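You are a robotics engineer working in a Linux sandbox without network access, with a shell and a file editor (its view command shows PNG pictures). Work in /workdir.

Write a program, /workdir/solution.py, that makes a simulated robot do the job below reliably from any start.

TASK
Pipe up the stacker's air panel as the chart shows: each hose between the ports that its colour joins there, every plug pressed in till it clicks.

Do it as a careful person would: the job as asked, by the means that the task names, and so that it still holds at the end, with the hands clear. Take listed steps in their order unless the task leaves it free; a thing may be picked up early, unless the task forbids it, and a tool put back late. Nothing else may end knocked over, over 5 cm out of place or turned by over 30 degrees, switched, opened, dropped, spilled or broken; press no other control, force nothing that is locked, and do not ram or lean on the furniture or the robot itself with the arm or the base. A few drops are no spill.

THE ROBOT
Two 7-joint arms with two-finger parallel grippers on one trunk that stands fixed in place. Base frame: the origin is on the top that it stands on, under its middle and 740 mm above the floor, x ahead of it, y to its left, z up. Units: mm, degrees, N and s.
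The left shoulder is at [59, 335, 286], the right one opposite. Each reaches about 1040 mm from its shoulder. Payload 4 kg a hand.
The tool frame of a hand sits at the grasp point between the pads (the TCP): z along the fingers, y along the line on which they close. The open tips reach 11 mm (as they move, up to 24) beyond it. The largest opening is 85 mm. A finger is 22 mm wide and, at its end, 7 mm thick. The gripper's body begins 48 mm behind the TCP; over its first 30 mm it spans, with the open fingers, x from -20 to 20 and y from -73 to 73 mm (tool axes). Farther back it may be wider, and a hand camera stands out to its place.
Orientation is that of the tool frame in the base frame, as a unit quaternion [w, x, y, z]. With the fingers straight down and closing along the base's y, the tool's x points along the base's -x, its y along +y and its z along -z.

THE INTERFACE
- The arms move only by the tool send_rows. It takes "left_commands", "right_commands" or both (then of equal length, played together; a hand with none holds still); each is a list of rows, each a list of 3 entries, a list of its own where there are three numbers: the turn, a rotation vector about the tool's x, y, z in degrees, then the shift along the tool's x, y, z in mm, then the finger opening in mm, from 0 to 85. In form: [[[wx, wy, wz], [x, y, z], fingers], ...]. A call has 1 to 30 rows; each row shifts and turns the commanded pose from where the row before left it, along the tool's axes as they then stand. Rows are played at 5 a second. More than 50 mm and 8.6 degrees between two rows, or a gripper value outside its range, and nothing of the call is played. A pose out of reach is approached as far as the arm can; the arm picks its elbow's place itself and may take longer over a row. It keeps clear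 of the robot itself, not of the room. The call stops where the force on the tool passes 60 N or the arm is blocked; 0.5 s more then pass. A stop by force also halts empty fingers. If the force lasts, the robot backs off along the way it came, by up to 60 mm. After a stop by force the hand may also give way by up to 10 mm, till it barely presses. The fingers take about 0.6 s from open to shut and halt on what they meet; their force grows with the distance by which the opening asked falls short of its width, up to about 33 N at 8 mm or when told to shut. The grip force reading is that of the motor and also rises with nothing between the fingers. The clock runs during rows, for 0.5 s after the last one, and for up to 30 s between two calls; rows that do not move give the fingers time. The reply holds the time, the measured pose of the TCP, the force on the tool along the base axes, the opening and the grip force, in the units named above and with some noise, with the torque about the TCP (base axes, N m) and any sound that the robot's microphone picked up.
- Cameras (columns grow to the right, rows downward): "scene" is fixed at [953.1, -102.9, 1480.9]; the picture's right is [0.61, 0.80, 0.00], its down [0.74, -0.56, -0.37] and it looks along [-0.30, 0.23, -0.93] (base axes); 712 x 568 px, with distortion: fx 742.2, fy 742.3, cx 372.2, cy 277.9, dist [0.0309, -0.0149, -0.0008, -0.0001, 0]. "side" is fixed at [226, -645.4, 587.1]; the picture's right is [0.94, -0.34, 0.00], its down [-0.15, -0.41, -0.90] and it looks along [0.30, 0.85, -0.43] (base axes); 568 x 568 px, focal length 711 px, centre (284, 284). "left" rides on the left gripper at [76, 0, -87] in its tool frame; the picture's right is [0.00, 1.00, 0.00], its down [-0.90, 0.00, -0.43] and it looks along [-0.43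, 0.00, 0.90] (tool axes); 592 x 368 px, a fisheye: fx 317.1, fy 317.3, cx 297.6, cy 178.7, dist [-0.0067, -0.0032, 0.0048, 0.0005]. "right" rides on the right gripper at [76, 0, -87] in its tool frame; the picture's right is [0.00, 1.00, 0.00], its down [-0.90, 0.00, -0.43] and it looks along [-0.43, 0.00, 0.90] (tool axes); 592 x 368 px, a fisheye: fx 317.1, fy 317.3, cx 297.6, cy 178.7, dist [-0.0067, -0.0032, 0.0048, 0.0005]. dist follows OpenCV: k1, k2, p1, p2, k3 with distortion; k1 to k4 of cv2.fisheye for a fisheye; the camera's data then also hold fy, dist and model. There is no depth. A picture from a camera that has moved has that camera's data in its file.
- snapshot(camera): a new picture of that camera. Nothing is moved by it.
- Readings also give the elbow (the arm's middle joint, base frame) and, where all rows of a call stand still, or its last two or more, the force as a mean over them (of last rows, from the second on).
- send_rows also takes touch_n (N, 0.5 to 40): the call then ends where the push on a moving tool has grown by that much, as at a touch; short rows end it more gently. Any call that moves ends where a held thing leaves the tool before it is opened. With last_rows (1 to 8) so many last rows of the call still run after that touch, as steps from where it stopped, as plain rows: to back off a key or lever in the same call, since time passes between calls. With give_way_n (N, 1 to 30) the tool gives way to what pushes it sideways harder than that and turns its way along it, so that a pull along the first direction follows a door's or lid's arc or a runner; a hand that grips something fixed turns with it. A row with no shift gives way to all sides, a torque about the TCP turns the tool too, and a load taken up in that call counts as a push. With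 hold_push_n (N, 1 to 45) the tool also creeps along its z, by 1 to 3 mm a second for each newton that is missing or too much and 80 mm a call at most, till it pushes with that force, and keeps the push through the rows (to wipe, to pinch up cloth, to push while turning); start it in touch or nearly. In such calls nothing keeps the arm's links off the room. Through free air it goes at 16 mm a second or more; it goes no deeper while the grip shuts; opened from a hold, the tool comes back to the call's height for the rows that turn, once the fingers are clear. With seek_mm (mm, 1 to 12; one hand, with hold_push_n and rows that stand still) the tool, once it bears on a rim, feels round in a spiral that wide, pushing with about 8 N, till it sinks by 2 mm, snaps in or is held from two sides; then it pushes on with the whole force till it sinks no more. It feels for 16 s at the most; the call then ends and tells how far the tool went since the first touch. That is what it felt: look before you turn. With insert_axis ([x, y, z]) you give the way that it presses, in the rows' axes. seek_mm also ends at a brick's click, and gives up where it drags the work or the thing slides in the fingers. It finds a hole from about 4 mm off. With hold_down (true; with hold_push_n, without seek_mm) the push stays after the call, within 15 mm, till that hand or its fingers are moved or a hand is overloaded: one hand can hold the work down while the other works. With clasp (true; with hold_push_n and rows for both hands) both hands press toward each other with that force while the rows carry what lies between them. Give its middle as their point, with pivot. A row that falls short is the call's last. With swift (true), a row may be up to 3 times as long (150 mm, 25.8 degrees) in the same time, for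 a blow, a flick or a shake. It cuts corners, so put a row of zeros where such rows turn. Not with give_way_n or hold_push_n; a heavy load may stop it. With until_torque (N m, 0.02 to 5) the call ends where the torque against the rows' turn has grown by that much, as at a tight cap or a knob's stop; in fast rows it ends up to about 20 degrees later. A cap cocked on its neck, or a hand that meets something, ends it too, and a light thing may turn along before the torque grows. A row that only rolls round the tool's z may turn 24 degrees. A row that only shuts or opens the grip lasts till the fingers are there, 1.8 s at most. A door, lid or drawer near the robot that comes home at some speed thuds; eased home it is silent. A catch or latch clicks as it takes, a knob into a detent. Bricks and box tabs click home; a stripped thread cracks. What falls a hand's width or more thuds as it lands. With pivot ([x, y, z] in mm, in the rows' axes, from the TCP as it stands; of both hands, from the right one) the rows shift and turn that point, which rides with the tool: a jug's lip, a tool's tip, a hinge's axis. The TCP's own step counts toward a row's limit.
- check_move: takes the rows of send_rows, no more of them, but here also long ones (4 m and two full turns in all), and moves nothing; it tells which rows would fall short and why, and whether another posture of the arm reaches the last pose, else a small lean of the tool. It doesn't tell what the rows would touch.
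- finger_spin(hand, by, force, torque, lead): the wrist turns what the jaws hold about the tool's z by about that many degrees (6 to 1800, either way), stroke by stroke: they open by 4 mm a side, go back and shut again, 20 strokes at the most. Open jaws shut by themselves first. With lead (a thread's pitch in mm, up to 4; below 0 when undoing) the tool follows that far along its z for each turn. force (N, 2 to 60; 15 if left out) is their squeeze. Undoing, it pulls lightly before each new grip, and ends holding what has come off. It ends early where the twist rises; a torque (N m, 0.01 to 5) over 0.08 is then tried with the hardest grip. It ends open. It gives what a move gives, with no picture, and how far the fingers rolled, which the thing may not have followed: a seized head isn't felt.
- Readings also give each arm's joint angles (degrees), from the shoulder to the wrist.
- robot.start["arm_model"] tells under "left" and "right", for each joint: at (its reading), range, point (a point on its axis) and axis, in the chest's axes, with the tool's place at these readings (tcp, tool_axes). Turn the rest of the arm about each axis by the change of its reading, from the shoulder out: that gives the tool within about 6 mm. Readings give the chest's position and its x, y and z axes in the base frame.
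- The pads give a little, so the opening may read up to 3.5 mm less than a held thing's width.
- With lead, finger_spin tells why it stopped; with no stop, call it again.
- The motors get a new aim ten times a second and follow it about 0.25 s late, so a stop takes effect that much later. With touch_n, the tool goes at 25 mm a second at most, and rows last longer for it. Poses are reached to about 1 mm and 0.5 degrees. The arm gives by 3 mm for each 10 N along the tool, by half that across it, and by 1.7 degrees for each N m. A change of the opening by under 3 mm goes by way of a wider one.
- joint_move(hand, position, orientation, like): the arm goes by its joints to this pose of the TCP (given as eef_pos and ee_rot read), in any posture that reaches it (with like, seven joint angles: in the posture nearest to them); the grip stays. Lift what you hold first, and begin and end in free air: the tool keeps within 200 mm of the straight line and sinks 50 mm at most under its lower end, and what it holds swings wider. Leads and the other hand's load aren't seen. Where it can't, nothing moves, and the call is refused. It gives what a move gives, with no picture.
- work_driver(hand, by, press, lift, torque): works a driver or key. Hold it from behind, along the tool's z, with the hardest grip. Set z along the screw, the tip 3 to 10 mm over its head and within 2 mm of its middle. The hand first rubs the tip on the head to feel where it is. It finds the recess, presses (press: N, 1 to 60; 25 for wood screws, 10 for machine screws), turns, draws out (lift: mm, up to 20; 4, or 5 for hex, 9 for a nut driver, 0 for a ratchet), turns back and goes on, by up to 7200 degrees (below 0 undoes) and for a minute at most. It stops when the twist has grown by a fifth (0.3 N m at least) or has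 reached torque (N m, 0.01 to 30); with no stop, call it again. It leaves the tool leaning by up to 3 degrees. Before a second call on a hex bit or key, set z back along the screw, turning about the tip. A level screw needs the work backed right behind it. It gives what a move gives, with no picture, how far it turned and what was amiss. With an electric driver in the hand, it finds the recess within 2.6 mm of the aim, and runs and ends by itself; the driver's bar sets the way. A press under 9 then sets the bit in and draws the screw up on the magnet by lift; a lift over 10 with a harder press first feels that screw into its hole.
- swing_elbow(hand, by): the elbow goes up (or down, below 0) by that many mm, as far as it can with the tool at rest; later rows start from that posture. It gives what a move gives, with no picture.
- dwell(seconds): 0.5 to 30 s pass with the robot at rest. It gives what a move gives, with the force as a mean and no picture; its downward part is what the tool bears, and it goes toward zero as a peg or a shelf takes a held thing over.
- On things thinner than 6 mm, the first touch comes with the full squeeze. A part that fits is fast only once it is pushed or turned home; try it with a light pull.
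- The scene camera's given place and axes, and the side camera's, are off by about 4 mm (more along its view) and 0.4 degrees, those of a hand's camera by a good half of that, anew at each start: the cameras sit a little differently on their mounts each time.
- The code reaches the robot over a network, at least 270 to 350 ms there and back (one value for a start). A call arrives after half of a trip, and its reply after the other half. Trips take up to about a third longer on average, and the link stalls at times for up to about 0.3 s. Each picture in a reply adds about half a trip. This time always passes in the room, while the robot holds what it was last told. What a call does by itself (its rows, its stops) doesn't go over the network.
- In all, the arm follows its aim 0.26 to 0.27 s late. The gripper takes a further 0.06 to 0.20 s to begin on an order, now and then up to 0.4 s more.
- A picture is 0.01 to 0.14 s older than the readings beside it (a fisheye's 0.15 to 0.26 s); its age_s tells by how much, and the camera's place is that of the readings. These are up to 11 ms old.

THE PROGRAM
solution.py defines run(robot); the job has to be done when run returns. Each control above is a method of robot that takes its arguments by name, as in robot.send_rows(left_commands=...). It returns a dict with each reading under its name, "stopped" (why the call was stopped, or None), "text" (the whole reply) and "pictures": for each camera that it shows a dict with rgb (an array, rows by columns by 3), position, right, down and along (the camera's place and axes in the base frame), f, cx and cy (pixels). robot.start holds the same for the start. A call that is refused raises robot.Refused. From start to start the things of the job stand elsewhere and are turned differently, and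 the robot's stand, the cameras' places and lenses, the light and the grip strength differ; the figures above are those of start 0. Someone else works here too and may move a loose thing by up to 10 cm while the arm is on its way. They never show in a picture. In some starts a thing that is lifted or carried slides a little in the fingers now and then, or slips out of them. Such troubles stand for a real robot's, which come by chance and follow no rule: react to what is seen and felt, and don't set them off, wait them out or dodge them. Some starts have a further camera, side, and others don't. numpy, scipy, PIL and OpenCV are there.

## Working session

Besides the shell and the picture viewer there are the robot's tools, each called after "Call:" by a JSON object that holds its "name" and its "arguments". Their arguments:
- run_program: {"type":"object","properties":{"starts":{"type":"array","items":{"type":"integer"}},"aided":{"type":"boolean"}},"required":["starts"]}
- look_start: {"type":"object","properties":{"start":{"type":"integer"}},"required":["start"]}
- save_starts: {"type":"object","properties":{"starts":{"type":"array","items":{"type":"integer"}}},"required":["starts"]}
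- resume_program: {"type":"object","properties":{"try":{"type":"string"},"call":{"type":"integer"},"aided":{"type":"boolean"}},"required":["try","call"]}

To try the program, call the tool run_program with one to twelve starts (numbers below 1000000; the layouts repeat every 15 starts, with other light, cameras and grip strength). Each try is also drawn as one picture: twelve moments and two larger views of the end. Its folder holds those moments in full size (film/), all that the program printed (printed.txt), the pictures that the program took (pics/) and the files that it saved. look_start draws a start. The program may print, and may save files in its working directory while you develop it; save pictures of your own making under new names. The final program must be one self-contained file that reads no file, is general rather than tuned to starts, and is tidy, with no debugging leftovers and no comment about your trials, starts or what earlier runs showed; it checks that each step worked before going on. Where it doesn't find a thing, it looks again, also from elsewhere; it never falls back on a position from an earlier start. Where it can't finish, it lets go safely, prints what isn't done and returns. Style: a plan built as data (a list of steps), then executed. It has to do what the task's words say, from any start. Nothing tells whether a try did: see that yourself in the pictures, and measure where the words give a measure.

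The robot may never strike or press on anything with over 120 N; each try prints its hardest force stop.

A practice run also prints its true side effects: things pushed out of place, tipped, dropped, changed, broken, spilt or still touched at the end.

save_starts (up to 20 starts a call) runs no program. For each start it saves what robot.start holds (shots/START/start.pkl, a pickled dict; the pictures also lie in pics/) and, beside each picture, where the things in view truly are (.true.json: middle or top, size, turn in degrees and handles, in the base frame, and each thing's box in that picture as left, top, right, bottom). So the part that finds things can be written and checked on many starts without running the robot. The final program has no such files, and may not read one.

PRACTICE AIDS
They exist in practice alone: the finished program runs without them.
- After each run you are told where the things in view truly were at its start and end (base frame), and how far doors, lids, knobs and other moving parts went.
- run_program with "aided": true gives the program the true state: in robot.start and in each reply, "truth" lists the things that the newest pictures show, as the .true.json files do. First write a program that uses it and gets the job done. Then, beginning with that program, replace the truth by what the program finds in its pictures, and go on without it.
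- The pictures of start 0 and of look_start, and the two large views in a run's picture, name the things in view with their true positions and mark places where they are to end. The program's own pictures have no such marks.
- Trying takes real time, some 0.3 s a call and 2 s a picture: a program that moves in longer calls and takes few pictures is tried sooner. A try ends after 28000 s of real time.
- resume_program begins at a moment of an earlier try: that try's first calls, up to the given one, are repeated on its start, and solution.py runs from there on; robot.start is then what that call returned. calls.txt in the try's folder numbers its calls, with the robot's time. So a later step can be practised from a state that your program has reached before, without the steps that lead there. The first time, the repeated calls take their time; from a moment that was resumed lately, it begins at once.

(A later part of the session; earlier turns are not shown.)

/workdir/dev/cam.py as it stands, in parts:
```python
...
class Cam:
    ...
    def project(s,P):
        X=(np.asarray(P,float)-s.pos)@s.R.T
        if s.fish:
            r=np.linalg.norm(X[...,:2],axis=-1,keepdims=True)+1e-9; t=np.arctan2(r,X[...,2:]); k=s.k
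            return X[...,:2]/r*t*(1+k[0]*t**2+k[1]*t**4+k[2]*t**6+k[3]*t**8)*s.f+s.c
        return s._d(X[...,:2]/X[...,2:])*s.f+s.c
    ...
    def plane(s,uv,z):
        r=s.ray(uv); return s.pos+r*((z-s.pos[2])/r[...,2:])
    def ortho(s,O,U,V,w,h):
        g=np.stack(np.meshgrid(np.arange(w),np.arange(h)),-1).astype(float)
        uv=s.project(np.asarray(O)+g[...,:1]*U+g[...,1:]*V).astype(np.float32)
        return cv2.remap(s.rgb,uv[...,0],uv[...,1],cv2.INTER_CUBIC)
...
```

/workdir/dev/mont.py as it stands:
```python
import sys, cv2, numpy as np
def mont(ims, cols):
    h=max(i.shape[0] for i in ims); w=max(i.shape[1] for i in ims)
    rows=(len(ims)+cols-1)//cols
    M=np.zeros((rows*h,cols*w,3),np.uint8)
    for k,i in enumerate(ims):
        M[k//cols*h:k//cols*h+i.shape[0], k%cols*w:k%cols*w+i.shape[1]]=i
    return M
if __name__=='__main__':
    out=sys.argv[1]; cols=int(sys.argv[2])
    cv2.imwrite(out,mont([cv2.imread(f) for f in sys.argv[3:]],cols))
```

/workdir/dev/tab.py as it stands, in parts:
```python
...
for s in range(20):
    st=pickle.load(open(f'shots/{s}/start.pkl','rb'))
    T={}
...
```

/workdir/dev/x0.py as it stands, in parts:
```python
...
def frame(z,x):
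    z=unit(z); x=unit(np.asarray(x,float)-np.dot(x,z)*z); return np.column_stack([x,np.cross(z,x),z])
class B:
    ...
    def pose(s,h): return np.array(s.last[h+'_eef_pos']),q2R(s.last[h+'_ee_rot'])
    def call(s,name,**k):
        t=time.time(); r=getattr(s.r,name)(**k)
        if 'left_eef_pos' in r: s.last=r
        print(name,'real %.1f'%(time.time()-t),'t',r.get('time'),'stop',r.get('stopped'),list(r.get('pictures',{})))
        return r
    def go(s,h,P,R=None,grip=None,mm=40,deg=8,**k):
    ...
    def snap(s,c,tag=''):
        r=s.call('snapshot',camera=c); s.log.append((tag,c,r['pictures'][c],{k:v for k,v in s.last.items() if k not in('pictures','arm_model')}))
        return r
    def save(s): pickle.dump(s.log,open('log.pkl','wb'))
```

View /workdir/dev/m1.png

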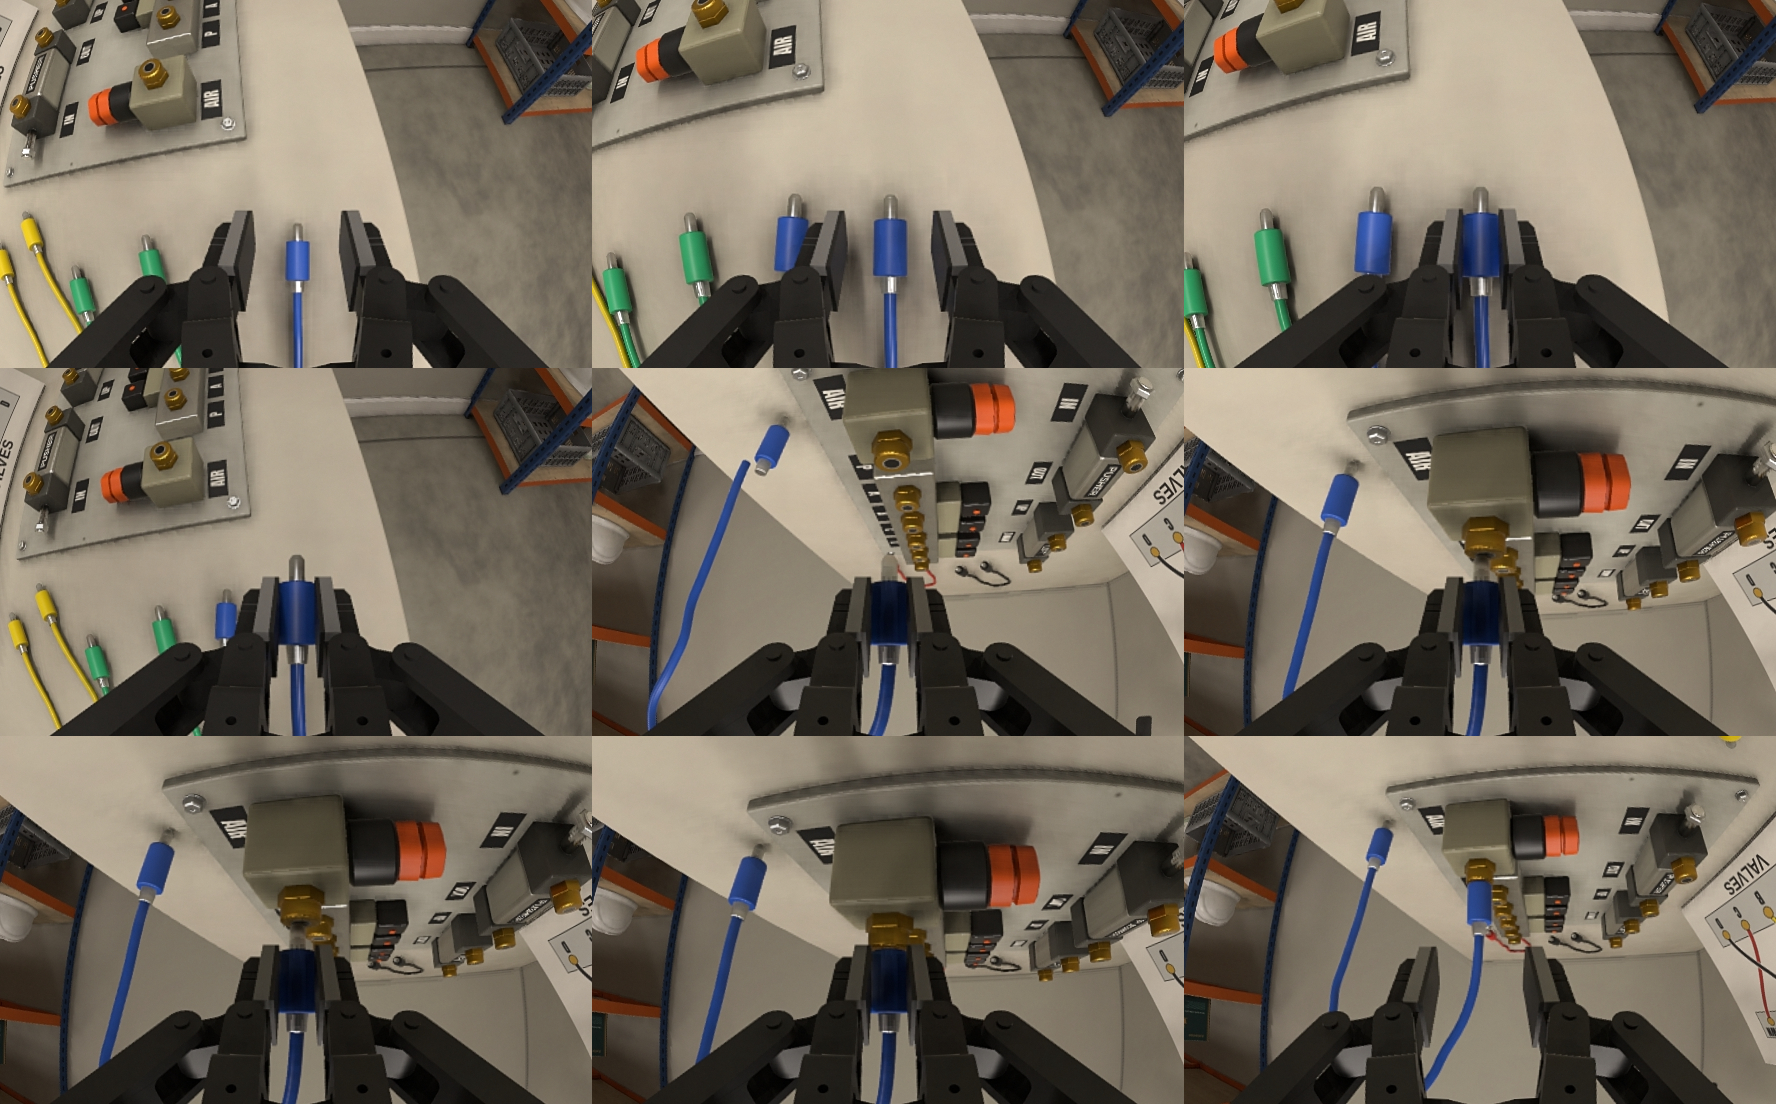

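View /workdir/dev/m2.png

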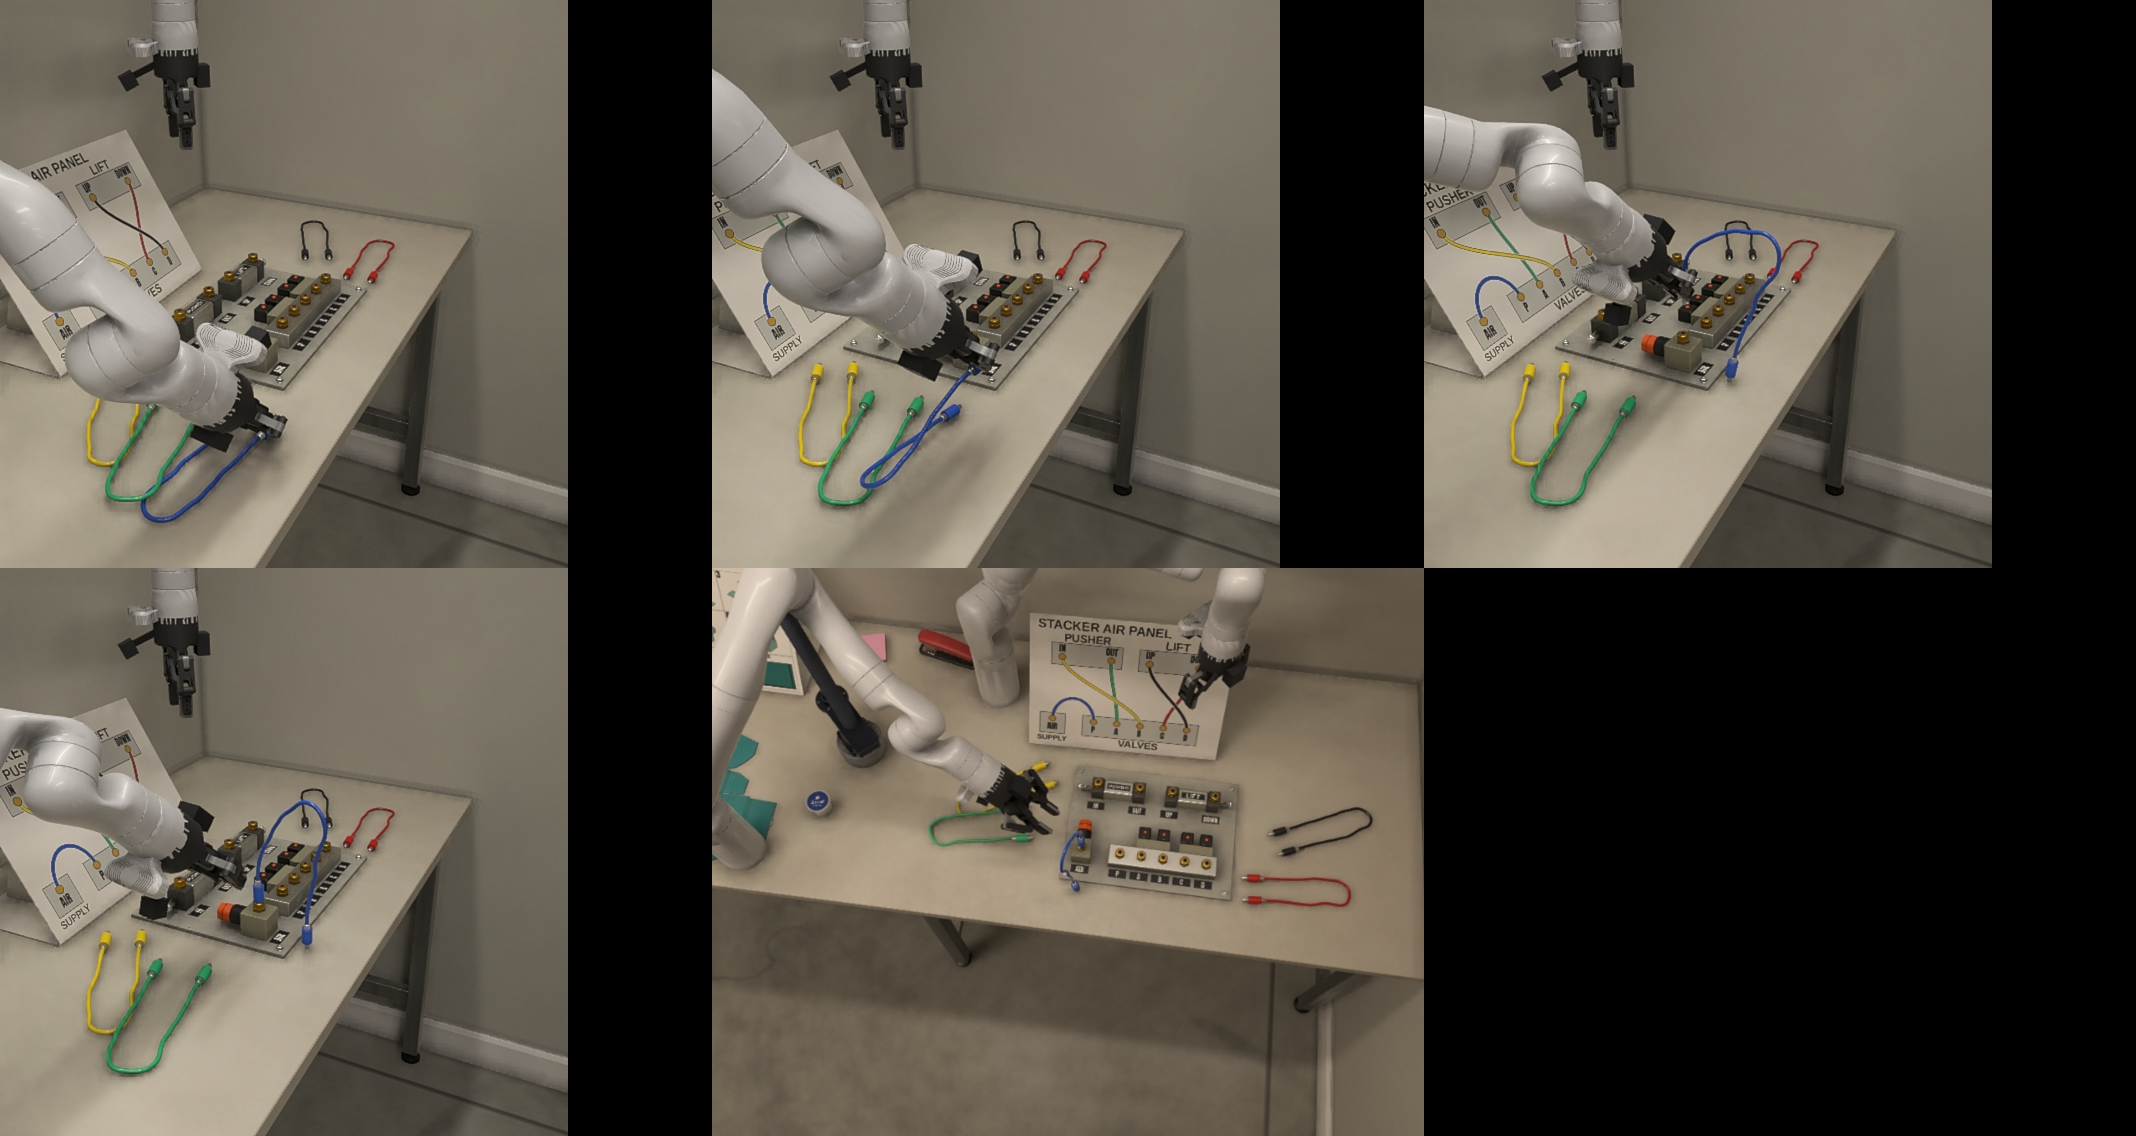

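```bash
cd /workdir; cat > dev/e3.py <<'E'
def plugs(b,col):
    r=b.r.snapshot(camera='scene')
    return [(t['centre'],t.get('yaw'),t.get('tilt'),t.get('top_z'),t.get('corners')) for t in r['truth'] if t['name'].startswith(col)]
def grasp(c,a,n,th,side,a0=-3,depth=7):
    t=np.radians(th); z=np.sin(t)*a-np.cos(t)*n; e=np.cos(t)*a+np.sin(t)*n
    P=np.array(c)+a0*a-depth*n+11*e-23.5*z
    return P,frame(z,side*e)
def az(d): return np.array([np.cos(np.radians(d)),np.sin(np.radians(d)),0])
def brief(r): print('   >>',[l for l in r['text'].split('\n') if l.startswith(('heard','the ','right_mean','right_cont','right_eef'))])
def run(robot):
    b=B(robot); Z=np.array([0,0,1.]); h='right'; b.grip[h]=36
    if 'left_eef_pos' not in b.last: b.call('dwell',seconds=.5)
    P,R=grasp([557,177,24],-Z,-az(60),50,1,depth=10)
    b.go(h,P-R[:,2]*60,R); b.snap(h)
    b.go(h,P,R); b.snap(h); b.go(h,P,R,grip=0); b.snap(h); print(plugs(b,'blue'))
    b.go(h,P+70*Z,R); b.snap(h); print(plugs(b,'blue'))
    P,R=grasp(np.array([557,290,52])+Z*(23.5+20),-Z,-az(90),50,1,depth=10)
    b.go(h,P,R,mm=20); b.snap(h); b.snap('side'); T=plugs(b,'blue'); print(T)
    c=min([t[0] for t in T if t[1] is not None],key=lambda c:np.hypot(c[0]-557,c[1]-290))
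    p,_=b.pose(h); P=p+np.array([557-c[0],290-c[1],0])
    r=b.go(h,P-12*Z,R)
    r=b.go(h,P-45*Z,R,touch_n=4); brief(r); b.snap(h); print(plugs(b,'blue'))
    r=b.call('send_rows',right_commands=[[[0,0,0],[0,0,0],0]]*2,hold_push_n=20,seek_mm=5,insert_axis=(R.T@-Z).tolist()); brief(r)
    b.snap(h); print(plugs(b,'blue'))
    for n in (5,10,20):
        p,R=b.pose(h); r=b.go(h,p+15*Z,R,touch_n=n,mm=3); brief(r); print(plugs(b,'blue'))
        b.go(h,p,R)
    p,R=b.pose(h)
    R2=Rot.from_euler('z',30,degrees=True).as_matrix()
    c=np.array([557,290,0]); r=b.go(h,c+R2@(p-c),R2@R,deg=4); print(r[h+'_ft_torque']); print(plugs(b,'blue'))
    p,R=b.pose(h)
    b.go(h,p,R,grip=36); b.go(h,p-R[:,2]*80,R); b.snap(h); b.snap('side'); print(plugs(b,'blue'))
    b.save()
E
cat dev/x0.py dev/e3.py > solution.py
```

```text
(no output)
```

Call:
{"name": "resume_program", "arguments": {"try": "004_start0", "call": 30, "aided": true}}

```text
start 0: the program ran to its end; ended at 80 s after 37 calls; force stops 0; side effects: ap blue hose is still touched; picture: runs/005_start0/film.png
truly, at the start (base frame, mm): blue air hose middle [358.0, 30.0, 4.0]; blue hose plug middle [466.0, 79.0, 8.0], turned 126.0 degrees; blue hose plug middle [438.0, 117.0, 8.0], turned 126.0 degrees; green air hose middle [306.0, 76.0, 9.0]; green hose plug middle [396.0, 157.0, 8.0], turned 145.0 degrees; green hose plug middle [335.0, 192.0, 9.0], turned 152.0 degrees; yellow air hose middle [275.0, 169.0, 4.0]; yellow hose plug middle [329.0, 275.0, 8.0], turned 166.0 degrees; yellow hose plug middle [278.0, 288.0, 8.0], turned 164.0 degrees; red air hose middle [853.0, 561.0, 4.0]; red hose plug middle [798.0, 456.0, 8.0], turned 141.0 degrees; red hose plug middle [761.0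, 486.0, 8.0], turned 141.0 degrees; black air hose middle [778.0, 703.0, 4.0]; black hose plug middle [762.0, 585.0, 8.0], turned 161.0 degrees; black hose plug middle [717.0, 601.0, 8.0], turned 161.0 degrees; hose chart middle [289.0, 521.0, 133.0], turned 47.0 degrees
truly, at the end (base frame, mm): blue air hose middle [562.0, 218.0, 163.0]; blue hose plug middle [501.0, 235.0, 76.0], turned -54.0 degrees; blue hose plug middle [569.0, 208.0, 29.0], turned -38.0 degrees; green air hose middle [306.0, 76.0, 7.0]; green hose plug middle [397.0, 156.0, 8.0], turned 145.0 degrees; green hose plug middle [336.0, 191.0, 9.0], turned 152.0 degrees; yellow air hose middle [275.0, 169.0, 4.0]; yellow hose plug middle [329.0, 275.0, 8.0], turned 166.0 degrees; yellow hose plug middle [278.0, 288.0, 8.0], turned 164.0 degrees; red air hose middle [853.0, 561.0, 4.0]; red hose plug middle [798.0, 456.0, 8.0], turned 141.0 degrees; red hose plug middle [761.0, 486.0, 8.0], turned 141.0 degrees; black air hose middle [778.0, 703.0, 4.0]; black hose plug middle [762.0, 585.0, 8.0], turned 161.0 degrees; black hose plug middle [717.0, 601.0, 8.0], turned 161.0 degrees; hose chart middle [289.0, 521.0, 133.0], turned 47.0 degrees
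 None, None)]
send_rows real 3.2 t 65.4 stop None []
   err [0. 0. 0.] 0.00 q [59.6, 73.3, 57.6, 62.2, 75.2, -72.6, 97.2] F [0.8, 0.1, 0.4] w 16.1
send_rows real 4.5 t 67.1 stop stopped in row 4 (right hand): the force on the tool changed by as much as was asked; the commanded pose now lies on the row's line, as far along as the tool got []
   err [  0.    0.  -14.9] 0.28 q [59.6, 73.2, 57.5, 62.1, 75.6, -72.5, 96.8] F [0.8, 0.0, -1.2] w 16.1
   >> ['right_eef_pos: [558.8, 270.9, 72.0]', 'right_contact_force: [0.8, 0.0, -1.2]']
[([533.0, 276.0, 180.0], None, None, 264.0, [[564.0, 283.0, 166.0], [559.0, 290.0, 80.0], [505.0, 283.0, 210.0], [500.0, 236.0, 98.0]]), ([501.0, 235.0, 76.0], -54.0, 3, None, None), ([558.0, 290.0, 59.0], -23.0, 2, None, None)]
send_rows real 3.1 t 68.7 stop None []
   err [-0.1 -0.2  0. ] 0.28 q [59.6, 73.2, 57.3, 62.5, 75.2, -72.4, 97.7] F [0.4, -0.2, -0.5] w 16.1
send_rows real 5.0 t 70.6 stop None []
   err [ -0.4  -0.1 -13.8] 0.67 q [59.9, 72.9, 57.6, 62.4, 76.0, -72.1, 96.7] F [5.9, 5.9, -13.4] w 16.1
   >> ['right_eef_pos: [558.3, 270.6, 73.1]', 'right_contact_force: [5.9, 5.9, -13.4]']
[([532.0, 274.0, 181.0], None, None, 265.0, [[562.0, 281.0, 167.0], [558.0, 288.0, 81.0], [503.0, 281.0, 211.0], [500.0, 236.0, 98.0]]), ([501.0, 235.0, 76.0], -54.0, 3, None, None), ([558.0, 290.0, 60.0], -23.0, 3, None, None)]
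send_rows real 3.4 t 72.2 stop None []
   err [-0.1 -0.4  1.7] 0.43 q [59.4, 73.0, 57.2, 62.1, 75.8, -72.6, 97.0] F [3.9, 4.8, -12.5] w 16.1
send_rows real 6.9 t 74.8 stop None []
   err [-1.24 -0.14 12.  ] 3.55 q [35.9, 86.7, 58.8, 3.8, 76.8, -87.6, 84.5] F [-0.5, -0.9, -0.9] w 16.1
[0.01, -0.03, 0.02]
[([531.0, 269.0, 188.0], None, None, 273.0, [[563.0, 282.0, 180.0], [559.0, 290.0, 94.0], [503.0, 271.0, 221.0], [500.0, 235.0, 98.0]]), ([501.0, 235.0, 76.0], -54.0, 3, None, None), ([558.0, 291.0, 72.0], 3.0, 3, None, None)]
send_rows real 2.7 t 76.8 stop None []
   err [-0.1  0.2 -0.1] 0.00 q [35.9, 86.7, 58.8, 4.0, 76.8, -87.6, 84.6] F [-0.6, -0.1, 0.4] w 35.8
send_rows real 3.4 t 78.3 stop None []
   err [ 0.14  0.44 -0.08] 0.00 q [31.3, 82.4, 57.9, 3.2, 77.8, -93.7, 84.1] F [0.4, -0.2, -0.4] w 35.8
snapshot real 2.5 t None stop None ['right']
snapshot real 2.1 t None stop None ['side']
[([562.0, 218.0, 163.0], None, None, 244.0, [[603.0, 197.0, 211.0], [603.0, 199.0, 218.0], [503.0, 237.0, 126.0], [501.0, 235.0, 105.0]]), ([501.0, 235.0, 76.0], -54.0, 2, None, None), ([572.0, 210.0, 29.0], -39.0, 4, None, None)]
```

```bash
cd /workdir; R=$(ls -d runs/* | tail -1); P=$R/pics; python3 dev/mont.py dev/m1.png 3 $(ls $P/*_right.png | tail -n 8) ; python3 dev/mont.py dev/m2.png 3 $(ls $P/*_side.png | tail -n 2)  $(ls $P/*_scene.png | tail -n 1); grep -v '^snap' $R/printed.txt | sed 's/, None//g' | cut -c1-330 | head -32
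```

```text
send_rows real 1.4 t 41.3 stop None []
   err [-1.55 -1.18 -1.29] 0.34 q [76.0, 64.6, 67.9, 103.2, 67.4, -63.0, 97.6] F [-0.4, -0.2, -0.1] w 36.4
send_rows real 1.3 t 43.2 stop None []
   err [ 1.27  0.42 -0.13] 0.36 q [74.0, 70.5, 63.9, 95.1, 63.9, -58.6, 94.6] F [-0.2, -0.2, -0.3] w 36.4
send_rows real 2.7 t 45.3 stop None []
   err [ 0.47 -0.08  0.57] 0.29 q [74.2, 70.4, 63.9, 95.4, 63.7, -58.6, 94.9] F [-0.3, -0.2, -0.1] w 16.1
[([551.0, 189.0, 160.0], 240.0, [[583.0, 152.0, 205.0], [583.0, 152.0, 205.0], [503.0, 234.0, 98.0], [503.0, 234.0, 98.0]]), ([502.0, 234.0, 76.0], -54.0, 2), ([560.0, 181.0, 24.0], -51.0, 4)]
send_rows real 2.3 t 47.6 stop None []
   err [-0.93 -1.48  1.27] 0.45 q [75.7, 63.8, 68.6, 95.4, 72.0, -60.6, 89.7] F [0.0, 0.2, -0.2] w 16.1
[([528.0, 213.0, 200.0], 284.0, [[559.0, 178.0, 166.0], [506.0, 241.0, 227.0], [503.0, 234.0, 105.0], [558.0, 177.0, 137.0]]), ([502.0, 234.0, 76.0], -54.0, 2), ([559.0, 180.0, 94.0], -51.0, 5)]
send_rows real 4.3 t 50.8 stop None []
   err [ 1.9   1.13 -0.13] 0.33 q [61.5, 71.2, 62.4, 58.8, 79.6, -74.0, 89.8] F [0.4, 0.2, -0.1] w 16.1
[([517.0, 273.0, 196.0], 276.0, [[559.0, 288.0, 173.0], [559.0, 294.0, 116.0], [477.0, 288.0, 252.0], [502.0, 235.0, 98.0]]), ([502.0, 235.0, 76.0], -54.0, 2), ([559.0, 296.0, 95.0], -21.0, 5)]
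send_rows real 3.1 t 53.5 stop None []
   err [-1.1 -0.6 -1.2] 0.33 q [61.7, 71.6, 61.9, 60.6, 79.2, -73.7, 91.5] F [0.2, -0.3, -0.1] w 16.1
send_rows real 3.9 t 55.2 stop stopped in row 1 (right hand): the force on the tool changed by as much as was asked; the commanded pose now lies on the row's line, as far along as the tool got []
   err [ 0.1 -0.1 21.7] 0.30 q [61.5, 72.4, 61.2, 60.4, 78.9, -73.1, 92.0] F [0.0, -0.3, 0.1] w 16.1
   >> ['right_eef_pos: [557.0, 271.5, 86.0]', 'right_contact_force: [0.0, -0.3, 0.1]']
[([524.0, 276.0, 186.0], 269.0, [[559.0, 285.0, 150.0], [499.0, 296.0, 259.0], [493.0, 287.0, 216.0], [500.0, 236.0, 98.0]]), ([501.0, 235.0, 76.0], -54.0, 3), ([557.0, 290.0, 71.0], -21.0, 4)]
send_rows real 14.9 t 61.2 stop stopped in row 2 (right hand): it sank and bears again, or is held from two sides; the commanded pose is now the measured one []
   >> ['right_eef_pos: [558.8, 270.9, 71.9]', 'right_contact_force: [1.0, 0.1, 0.3]', 'right_mean force: [0.55, -1.9, 9.5]', 'the right tool went since the first touch: [0.7, 0.0, -10.6]', 'heard: snap']
[([533.0, 276.0, 180.0], 264.0, [[564.0, 283.0, 166.0], [559.0, 290.0, 80.0], [505.0, 282.0, 210.0], [500.0, 236.0, 98.0]]), ([501.0, 235.0, 76.0], -54.0, 3), ([558.0, 290.0, 59.0], -22.0, 2)]
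send_rows real 4.1 t 63.8 stop stopped in row 3 (right hand): the force on the tool changed by as much as was asked; the commanded pose now lies on the row's line, as far along as the tool got []
   err [  0.   0. -15.] 0.00 q [59.6, 73.3, 57.6, 62.2, 75.2, -72.6, 97.2] F [1.3, 0.0, -1.1] w 16.1
   >> ['right_eef_pos: [558.8, 270.9, 71.9]', 'right_contact_force: [1.3, 0.0, -1.1]']
[([533.0, 276.0, 180.0], 264.0, [[564.0, 283.0, 166.0], [559.0, 290.0, 80.0], [505.0, 282.0, 210.0], [500.0, 236.0, 98.0]]), ([501.0, 235.0, 76.0], -54.0, 3), ([558.0, 290.0, 59.0], -22.0, 2)]
send_rows real 3.2 t 65.4 stop None []
   err [0. 0. 0.] 0.00 q [59.6, 73.3, 57.6, 62.2, 75.2, -72.6, 97.2] F [0.8, 0.1, 0.4] w 16.1
send_rows real 4.5 t 67.1 stop stopped in row 4 (right hand): the force on the tool changed by as much as was asked; the commanded pose now lies on the row's line, as far along as the tool got []
   err [  0.    0.  -14.9] 0.28 q [59.6, 73.2, 57.5, 62.1, 75.6, -72.5, 96.8] F [0.8, 0.0, -1.2] w 16.1
   >> ['right_eef_pos: [558.8, 270.9, 72.0]', 'right_contact_force: [0.8, 0.0, -1.2]']
[([533.0, 276.0, 180.0], 264.0, [[564.0, 283.0, 166.0], [559.0, 290.0, 80.0], [505.0, 283.0, 210.0], [500.0, 236.0, 98.0]]), ([501.0, 235.0, 76.0], -54.0, 3), ([558.0, 290.0, 59.0], -23.0, 2)]
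```

View /workdir/dev/m1.png

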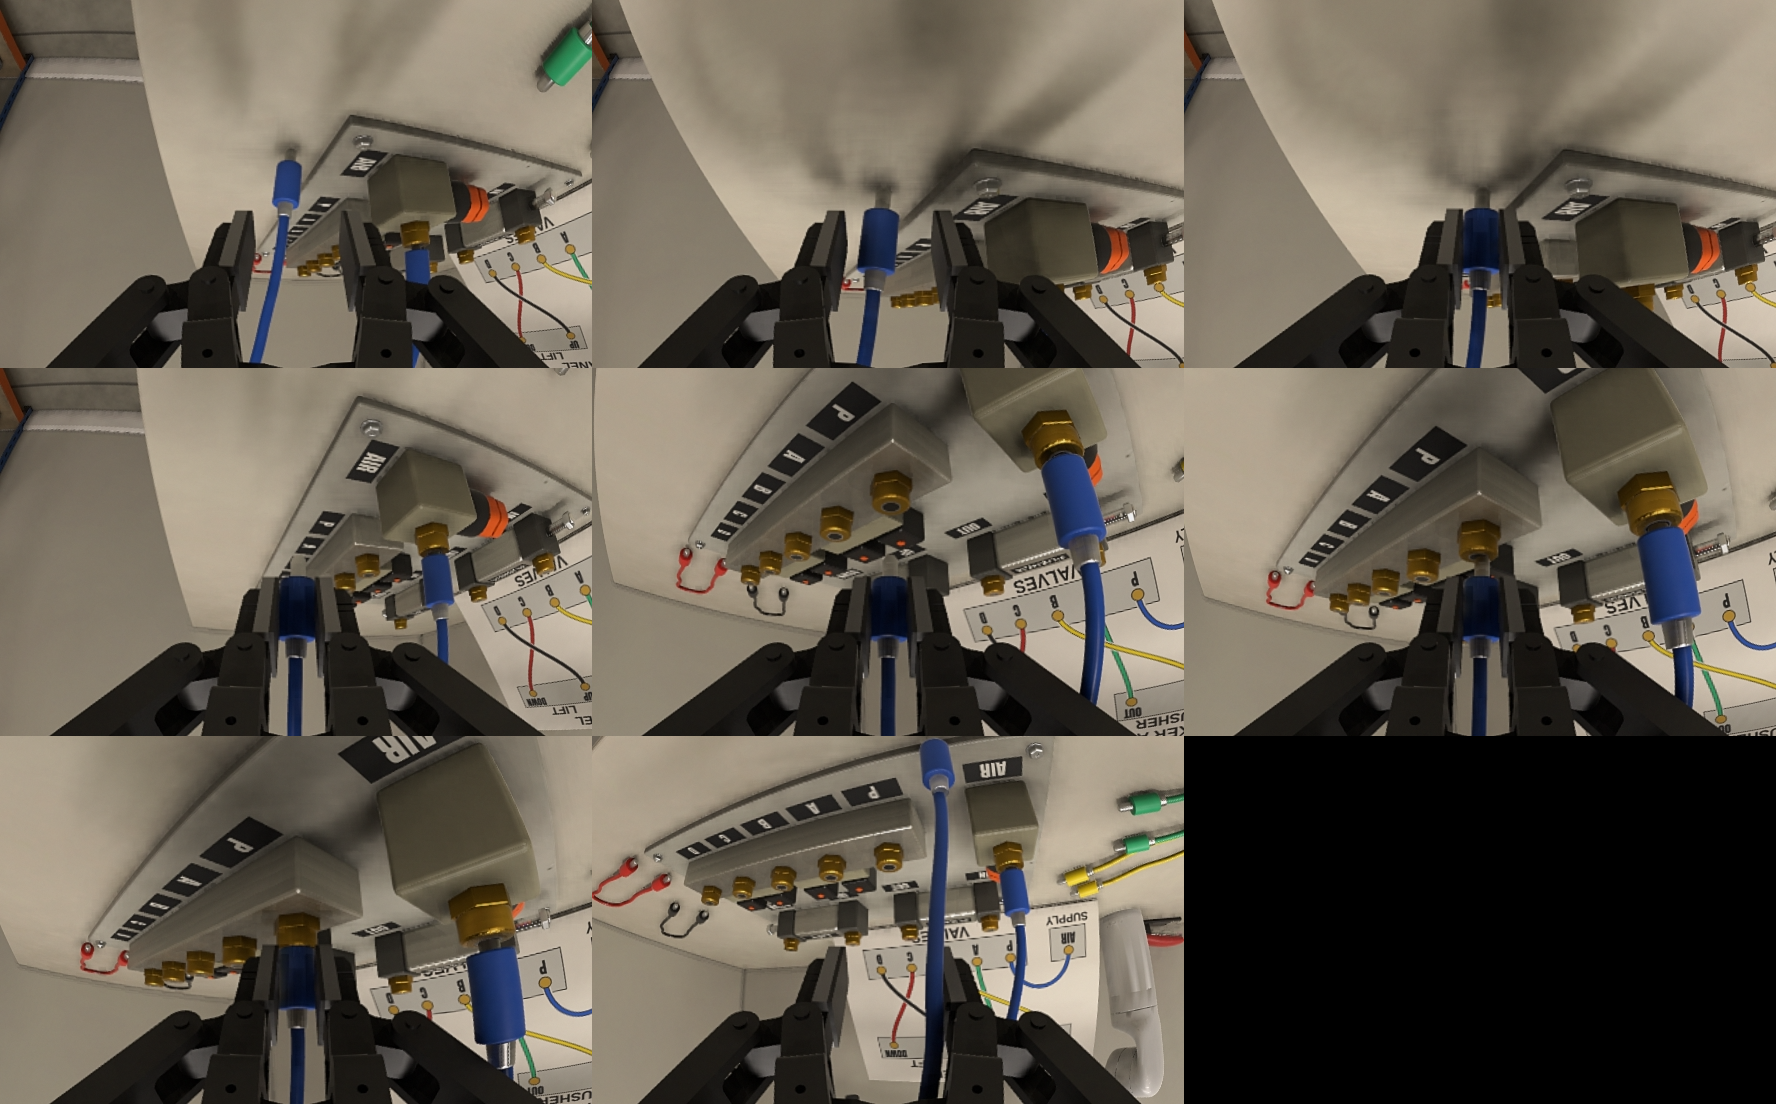

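View /workdir/dev/m2.png

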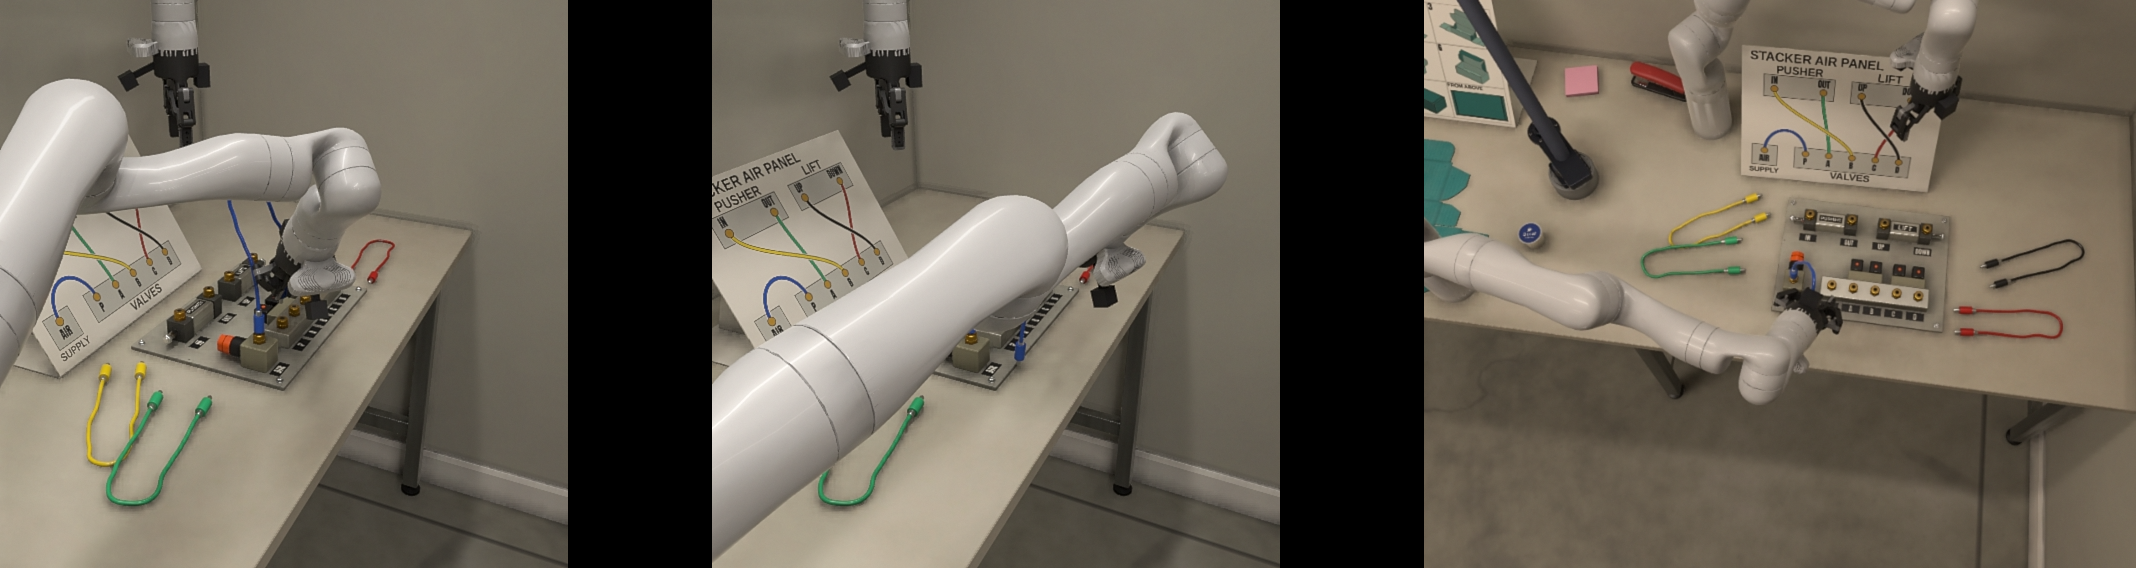

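```bash
cd /workdir; cat > dev/g3.py <<'E'
import sys; sys.path.insert(0,'dev')
from cam import *; from x0 import *; from mont import mont
out=[]
for s in (0,15,13,17):
    st=pickle.load(open(f'shots/{s}/start.pkl','rb')); c=Cam(st['pictures']['scene'])
    k=0.55
    im=c.ortho([-350,1100,0],np.array([1,0,0])/k,np.array([0,-1,0])/k,int(1550*k),int(1550*k*.9))
    im=np.clip(255*(im/255.)**0.7,0,255).astype(np.uint8)
    for a in range(-300,1200,100):
        cv2.putText(im,str(a),(int((a+350)*k),12),0,.4,(255,0,0)); cv2.putText(im,str(a),(0,int((1100-a)*k)),0,.4,(255,0,0))
        for bb in range(-300,1200,100): cv2.circle(im,(int((a+350)*k),int((1100-bb)*k)),1,(0,255,255),-1)
    for (x,y) in((0,0),(60,330)):
      for z in range(0,1000,100):
        p=c.plane(c.project([x,y,z]),0); cv2.circle(im,(int((p[0]+350)*k),int((1100-p[1])*k)),3,(255,0,255),-1)
    out.append(im)
cv2.imwrite('dev/m1.png',mont(out,2)[...,::-1])
E
python3 dev/g3.py
```

```text
(no output)
```

View /workdir/dev/m1.png

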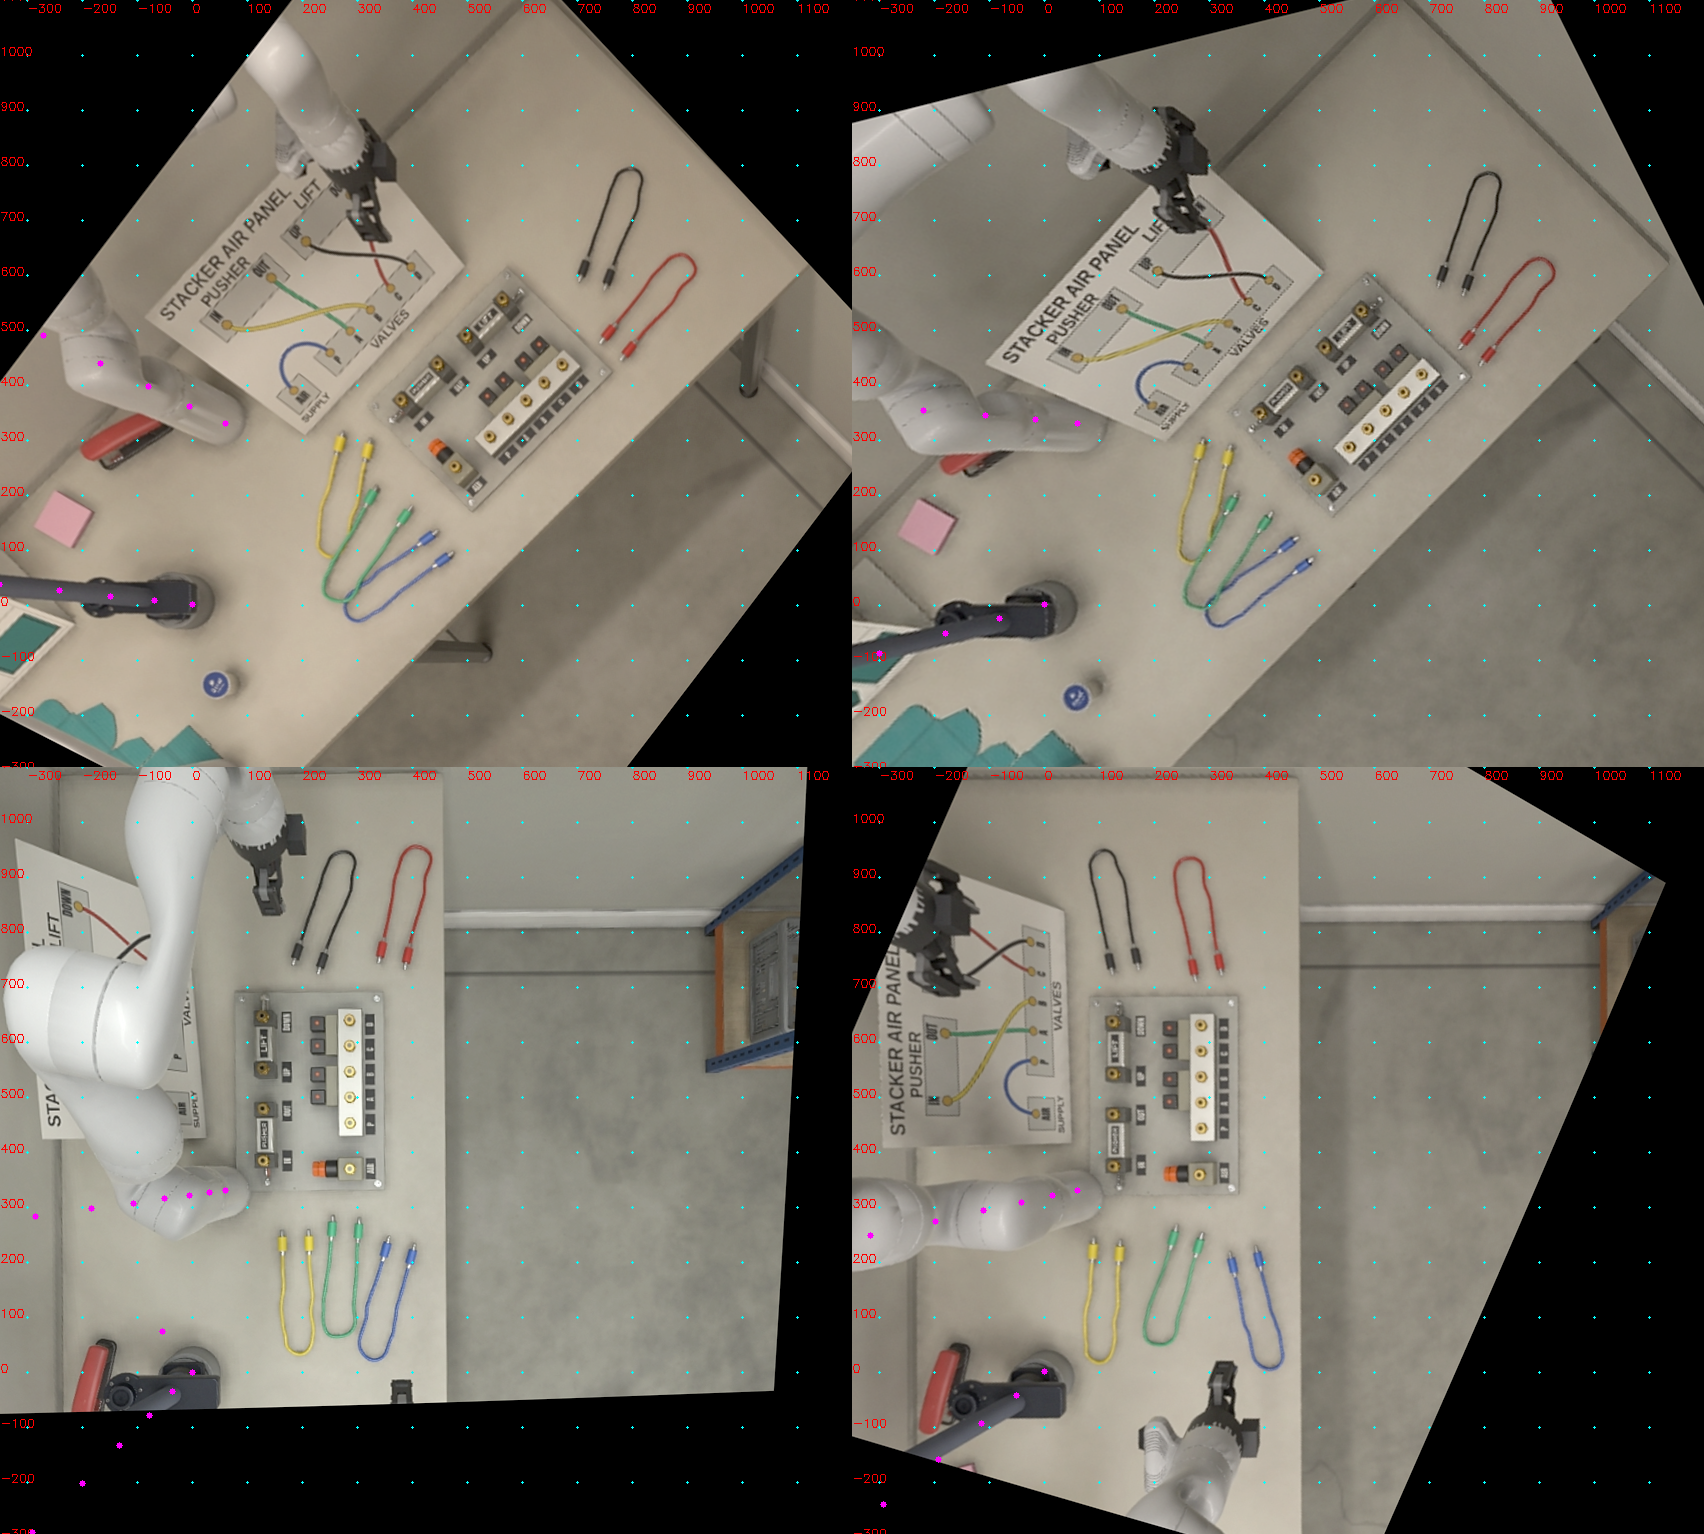

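```bash
cd /workdir; cat > dev/g4.py <<'E'
import sys; sys.path.insert(0,'dev')
from cam import *; from x0 import *; import json,glob
res={}
for s in range(20):
    st=pickle.load(open(f'shots/{s}/start.pkl','rb'))
    line=f'{s:2d} '
    for cam in ('scene','left','right'):
        c=Cam(st['pictures'][cam]); im=c.rgb.astype(float)
        g=im.mean(-1); m=(g>np.percentile(g,55))&(g<np.percentile(g,95)); W=np.median(im[m],0)
        line+=f'{cam} W{W.astype(int)} noise {np.median(np.abs(g-cv2.blur(g,(3,3)))):.2f}  '
        for t in json.load(open(f'shots/{s}/pics/000_{cam}.true.json'))['things']:
            if 'plug' in t['name']:
                uv=c.project(t['centre']); x,y=np.round(uv).astype(int)
                if 5<x<im.shape[1]-5 and 5<y<im.shape[0]-5:
                    p=im[y-4:y+5,x-4:x+5].reshape(-1,3)/W
                    sat=p.max(1)-p.min(1) if 'black' not in t['name'] else -p.sum(1)
                    res.setdefault((t['name'],cam=='scene'),[]).append(p[np.argsort(-sat)[:12]].mean(0))
    print(line)
for k,v in sorted(res.items()):
    v=np.array(v); print(k,len(v),np.percentile(v,15,0),np.median(v,0),np.percentile(v,85,0))
E
python3 dev/g4.py
```

```text
 0 scene W[147 131 110] noise 0.52  left W[171 158 139] noise 0.59  right W[128 118 103] noise 0.59  
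 1 scene W[127 119  99] noise 0.56  left W[195 180 149] noise 0.70  right W[149 135 109] noise 0.56  
 2 scene W[120 114  97] noise 0.56  left W[155 151 127] noise 0.63  right W[138 133 116] noise 0.48  
 3 scene W[127 116  94] noise 0.56  left W[126 121 103] noise 0.56  right W[147 150 133] noise 0.52  
 4 scene W[158 155 136] noise 0.56  left W[176 162 139] noise 0.63  right W[123 111  93] noise 0.48  
 5 scene W[118 112  98] noise 0.52  left W[167 156 137] noise 0.63  right W[114 110  95] noise 0.52  
 6 scene W[133 127 108] noise 0.56  left W[195 174 150] noise 0.85  right W[103  99  85] noise 0.48  
 7 scene W[150 142 121] noise 0.52  left W[165 165 146] noise 0.67  right W[129 130 116] noise 0.56  
 8 scene W[145 142 121] noise 0.59  left W[180 172 146] noise 0.63  right W[157 155 131] noise 0.56  
 9 scene W[122 113  93] noise 0.56  left W[123 120 101] noise 0.52  right W[153 149 125] noise 0.48  
10 scene W[152 137 116] noise 0.63  left W[182 173 154] noise 0.74  right W[127 121 106] noise 0.48  
11 scene W[117 107  90] noise 0.56  left W[151 144 126] noise 0.59  right W[113 109  94] noise 0.56  
12 scene W[111 103  89] noise 0.56  left W[153 138 121] noise 0.63  right W[101  96  83] noise 0.48  
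13 scene W[147 144 130] noise 0.56  left W[153 154 141] noise 0.67  right W[189 188 178] noise 0.63  
14 scene W[116 115 105] noise 0.52  left W[134 131 116] noise 0.59  right W[152 153 137] noise 0.52  
15 scene W[113 106  92] noise 0.59  left W[153 148 132] noise 0.59  right W[115 111  97] noise 0.56  
16 scene W[83 79 68] noise 0.48  left W[163 157 138] noise 0.67  right W[108  99  83] noise 0.52  
17 scene W[137 128 113] noise 0.52  left W[149 141 125] noise 0.56  right W[186 177 156] noise 0.52  
18 scene W[139 125 103] noise 0.52  left W[172 157 134] noise 0.59  right W[204 188 163] noise 0.56  
19 scene W[136 122 101] noise 0.48  left W[176 162 138] noise 0.67  right W[101  97  80] noise 0.48  
('black hose plug', False) 34 [0.17 0.16 0.15] [0.19 0.18 0.17] [0.23 0.23 0.22]
('black hose plug', True) 40 [0.18 0.16 0.13] [0.21 0.2  0.19] [0.24 0.23 0.23]
('blue hose plug', False) 72 [0.33 0.56 1.13] [0.45 0.66 1.27] [0.53 0.83 1.78]
('blue hose plug', True) 40 [0.39 0.59 1.23] [0.48 0.7  1.4 ] [0.53 0.76 1.47]
('green hose plug', False) 42 [0.32 0.96 0.7 ] [0.4  1.02 0.76] [0.47 1.11 0.86]
('green hose plug', True) 40 [0.44 1.03 0.8 ] [0.49 1.18 0.91] [0.54 1.25 0.99]
('red hose plug', False) 39 [0.91 0.25 0.22] [0.98 0.29 0.27] [1.12 0.36 0.36]
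('red hose plug', True) 40 [0.95 0.25 0.23] [1.04 0.32 0.3 ] [1.11 0.39 0.39]
('yellow hose plug', False) 22 [1.15 1.05 0.2 ] [1.27 1.16 0.25] [1.38 1.27 0.42]
('yellow hose plug', True) 40 [1.31 1.21 0.3 ] [1.41 1.29 0.38] [1.56 1.44 0.45]
```

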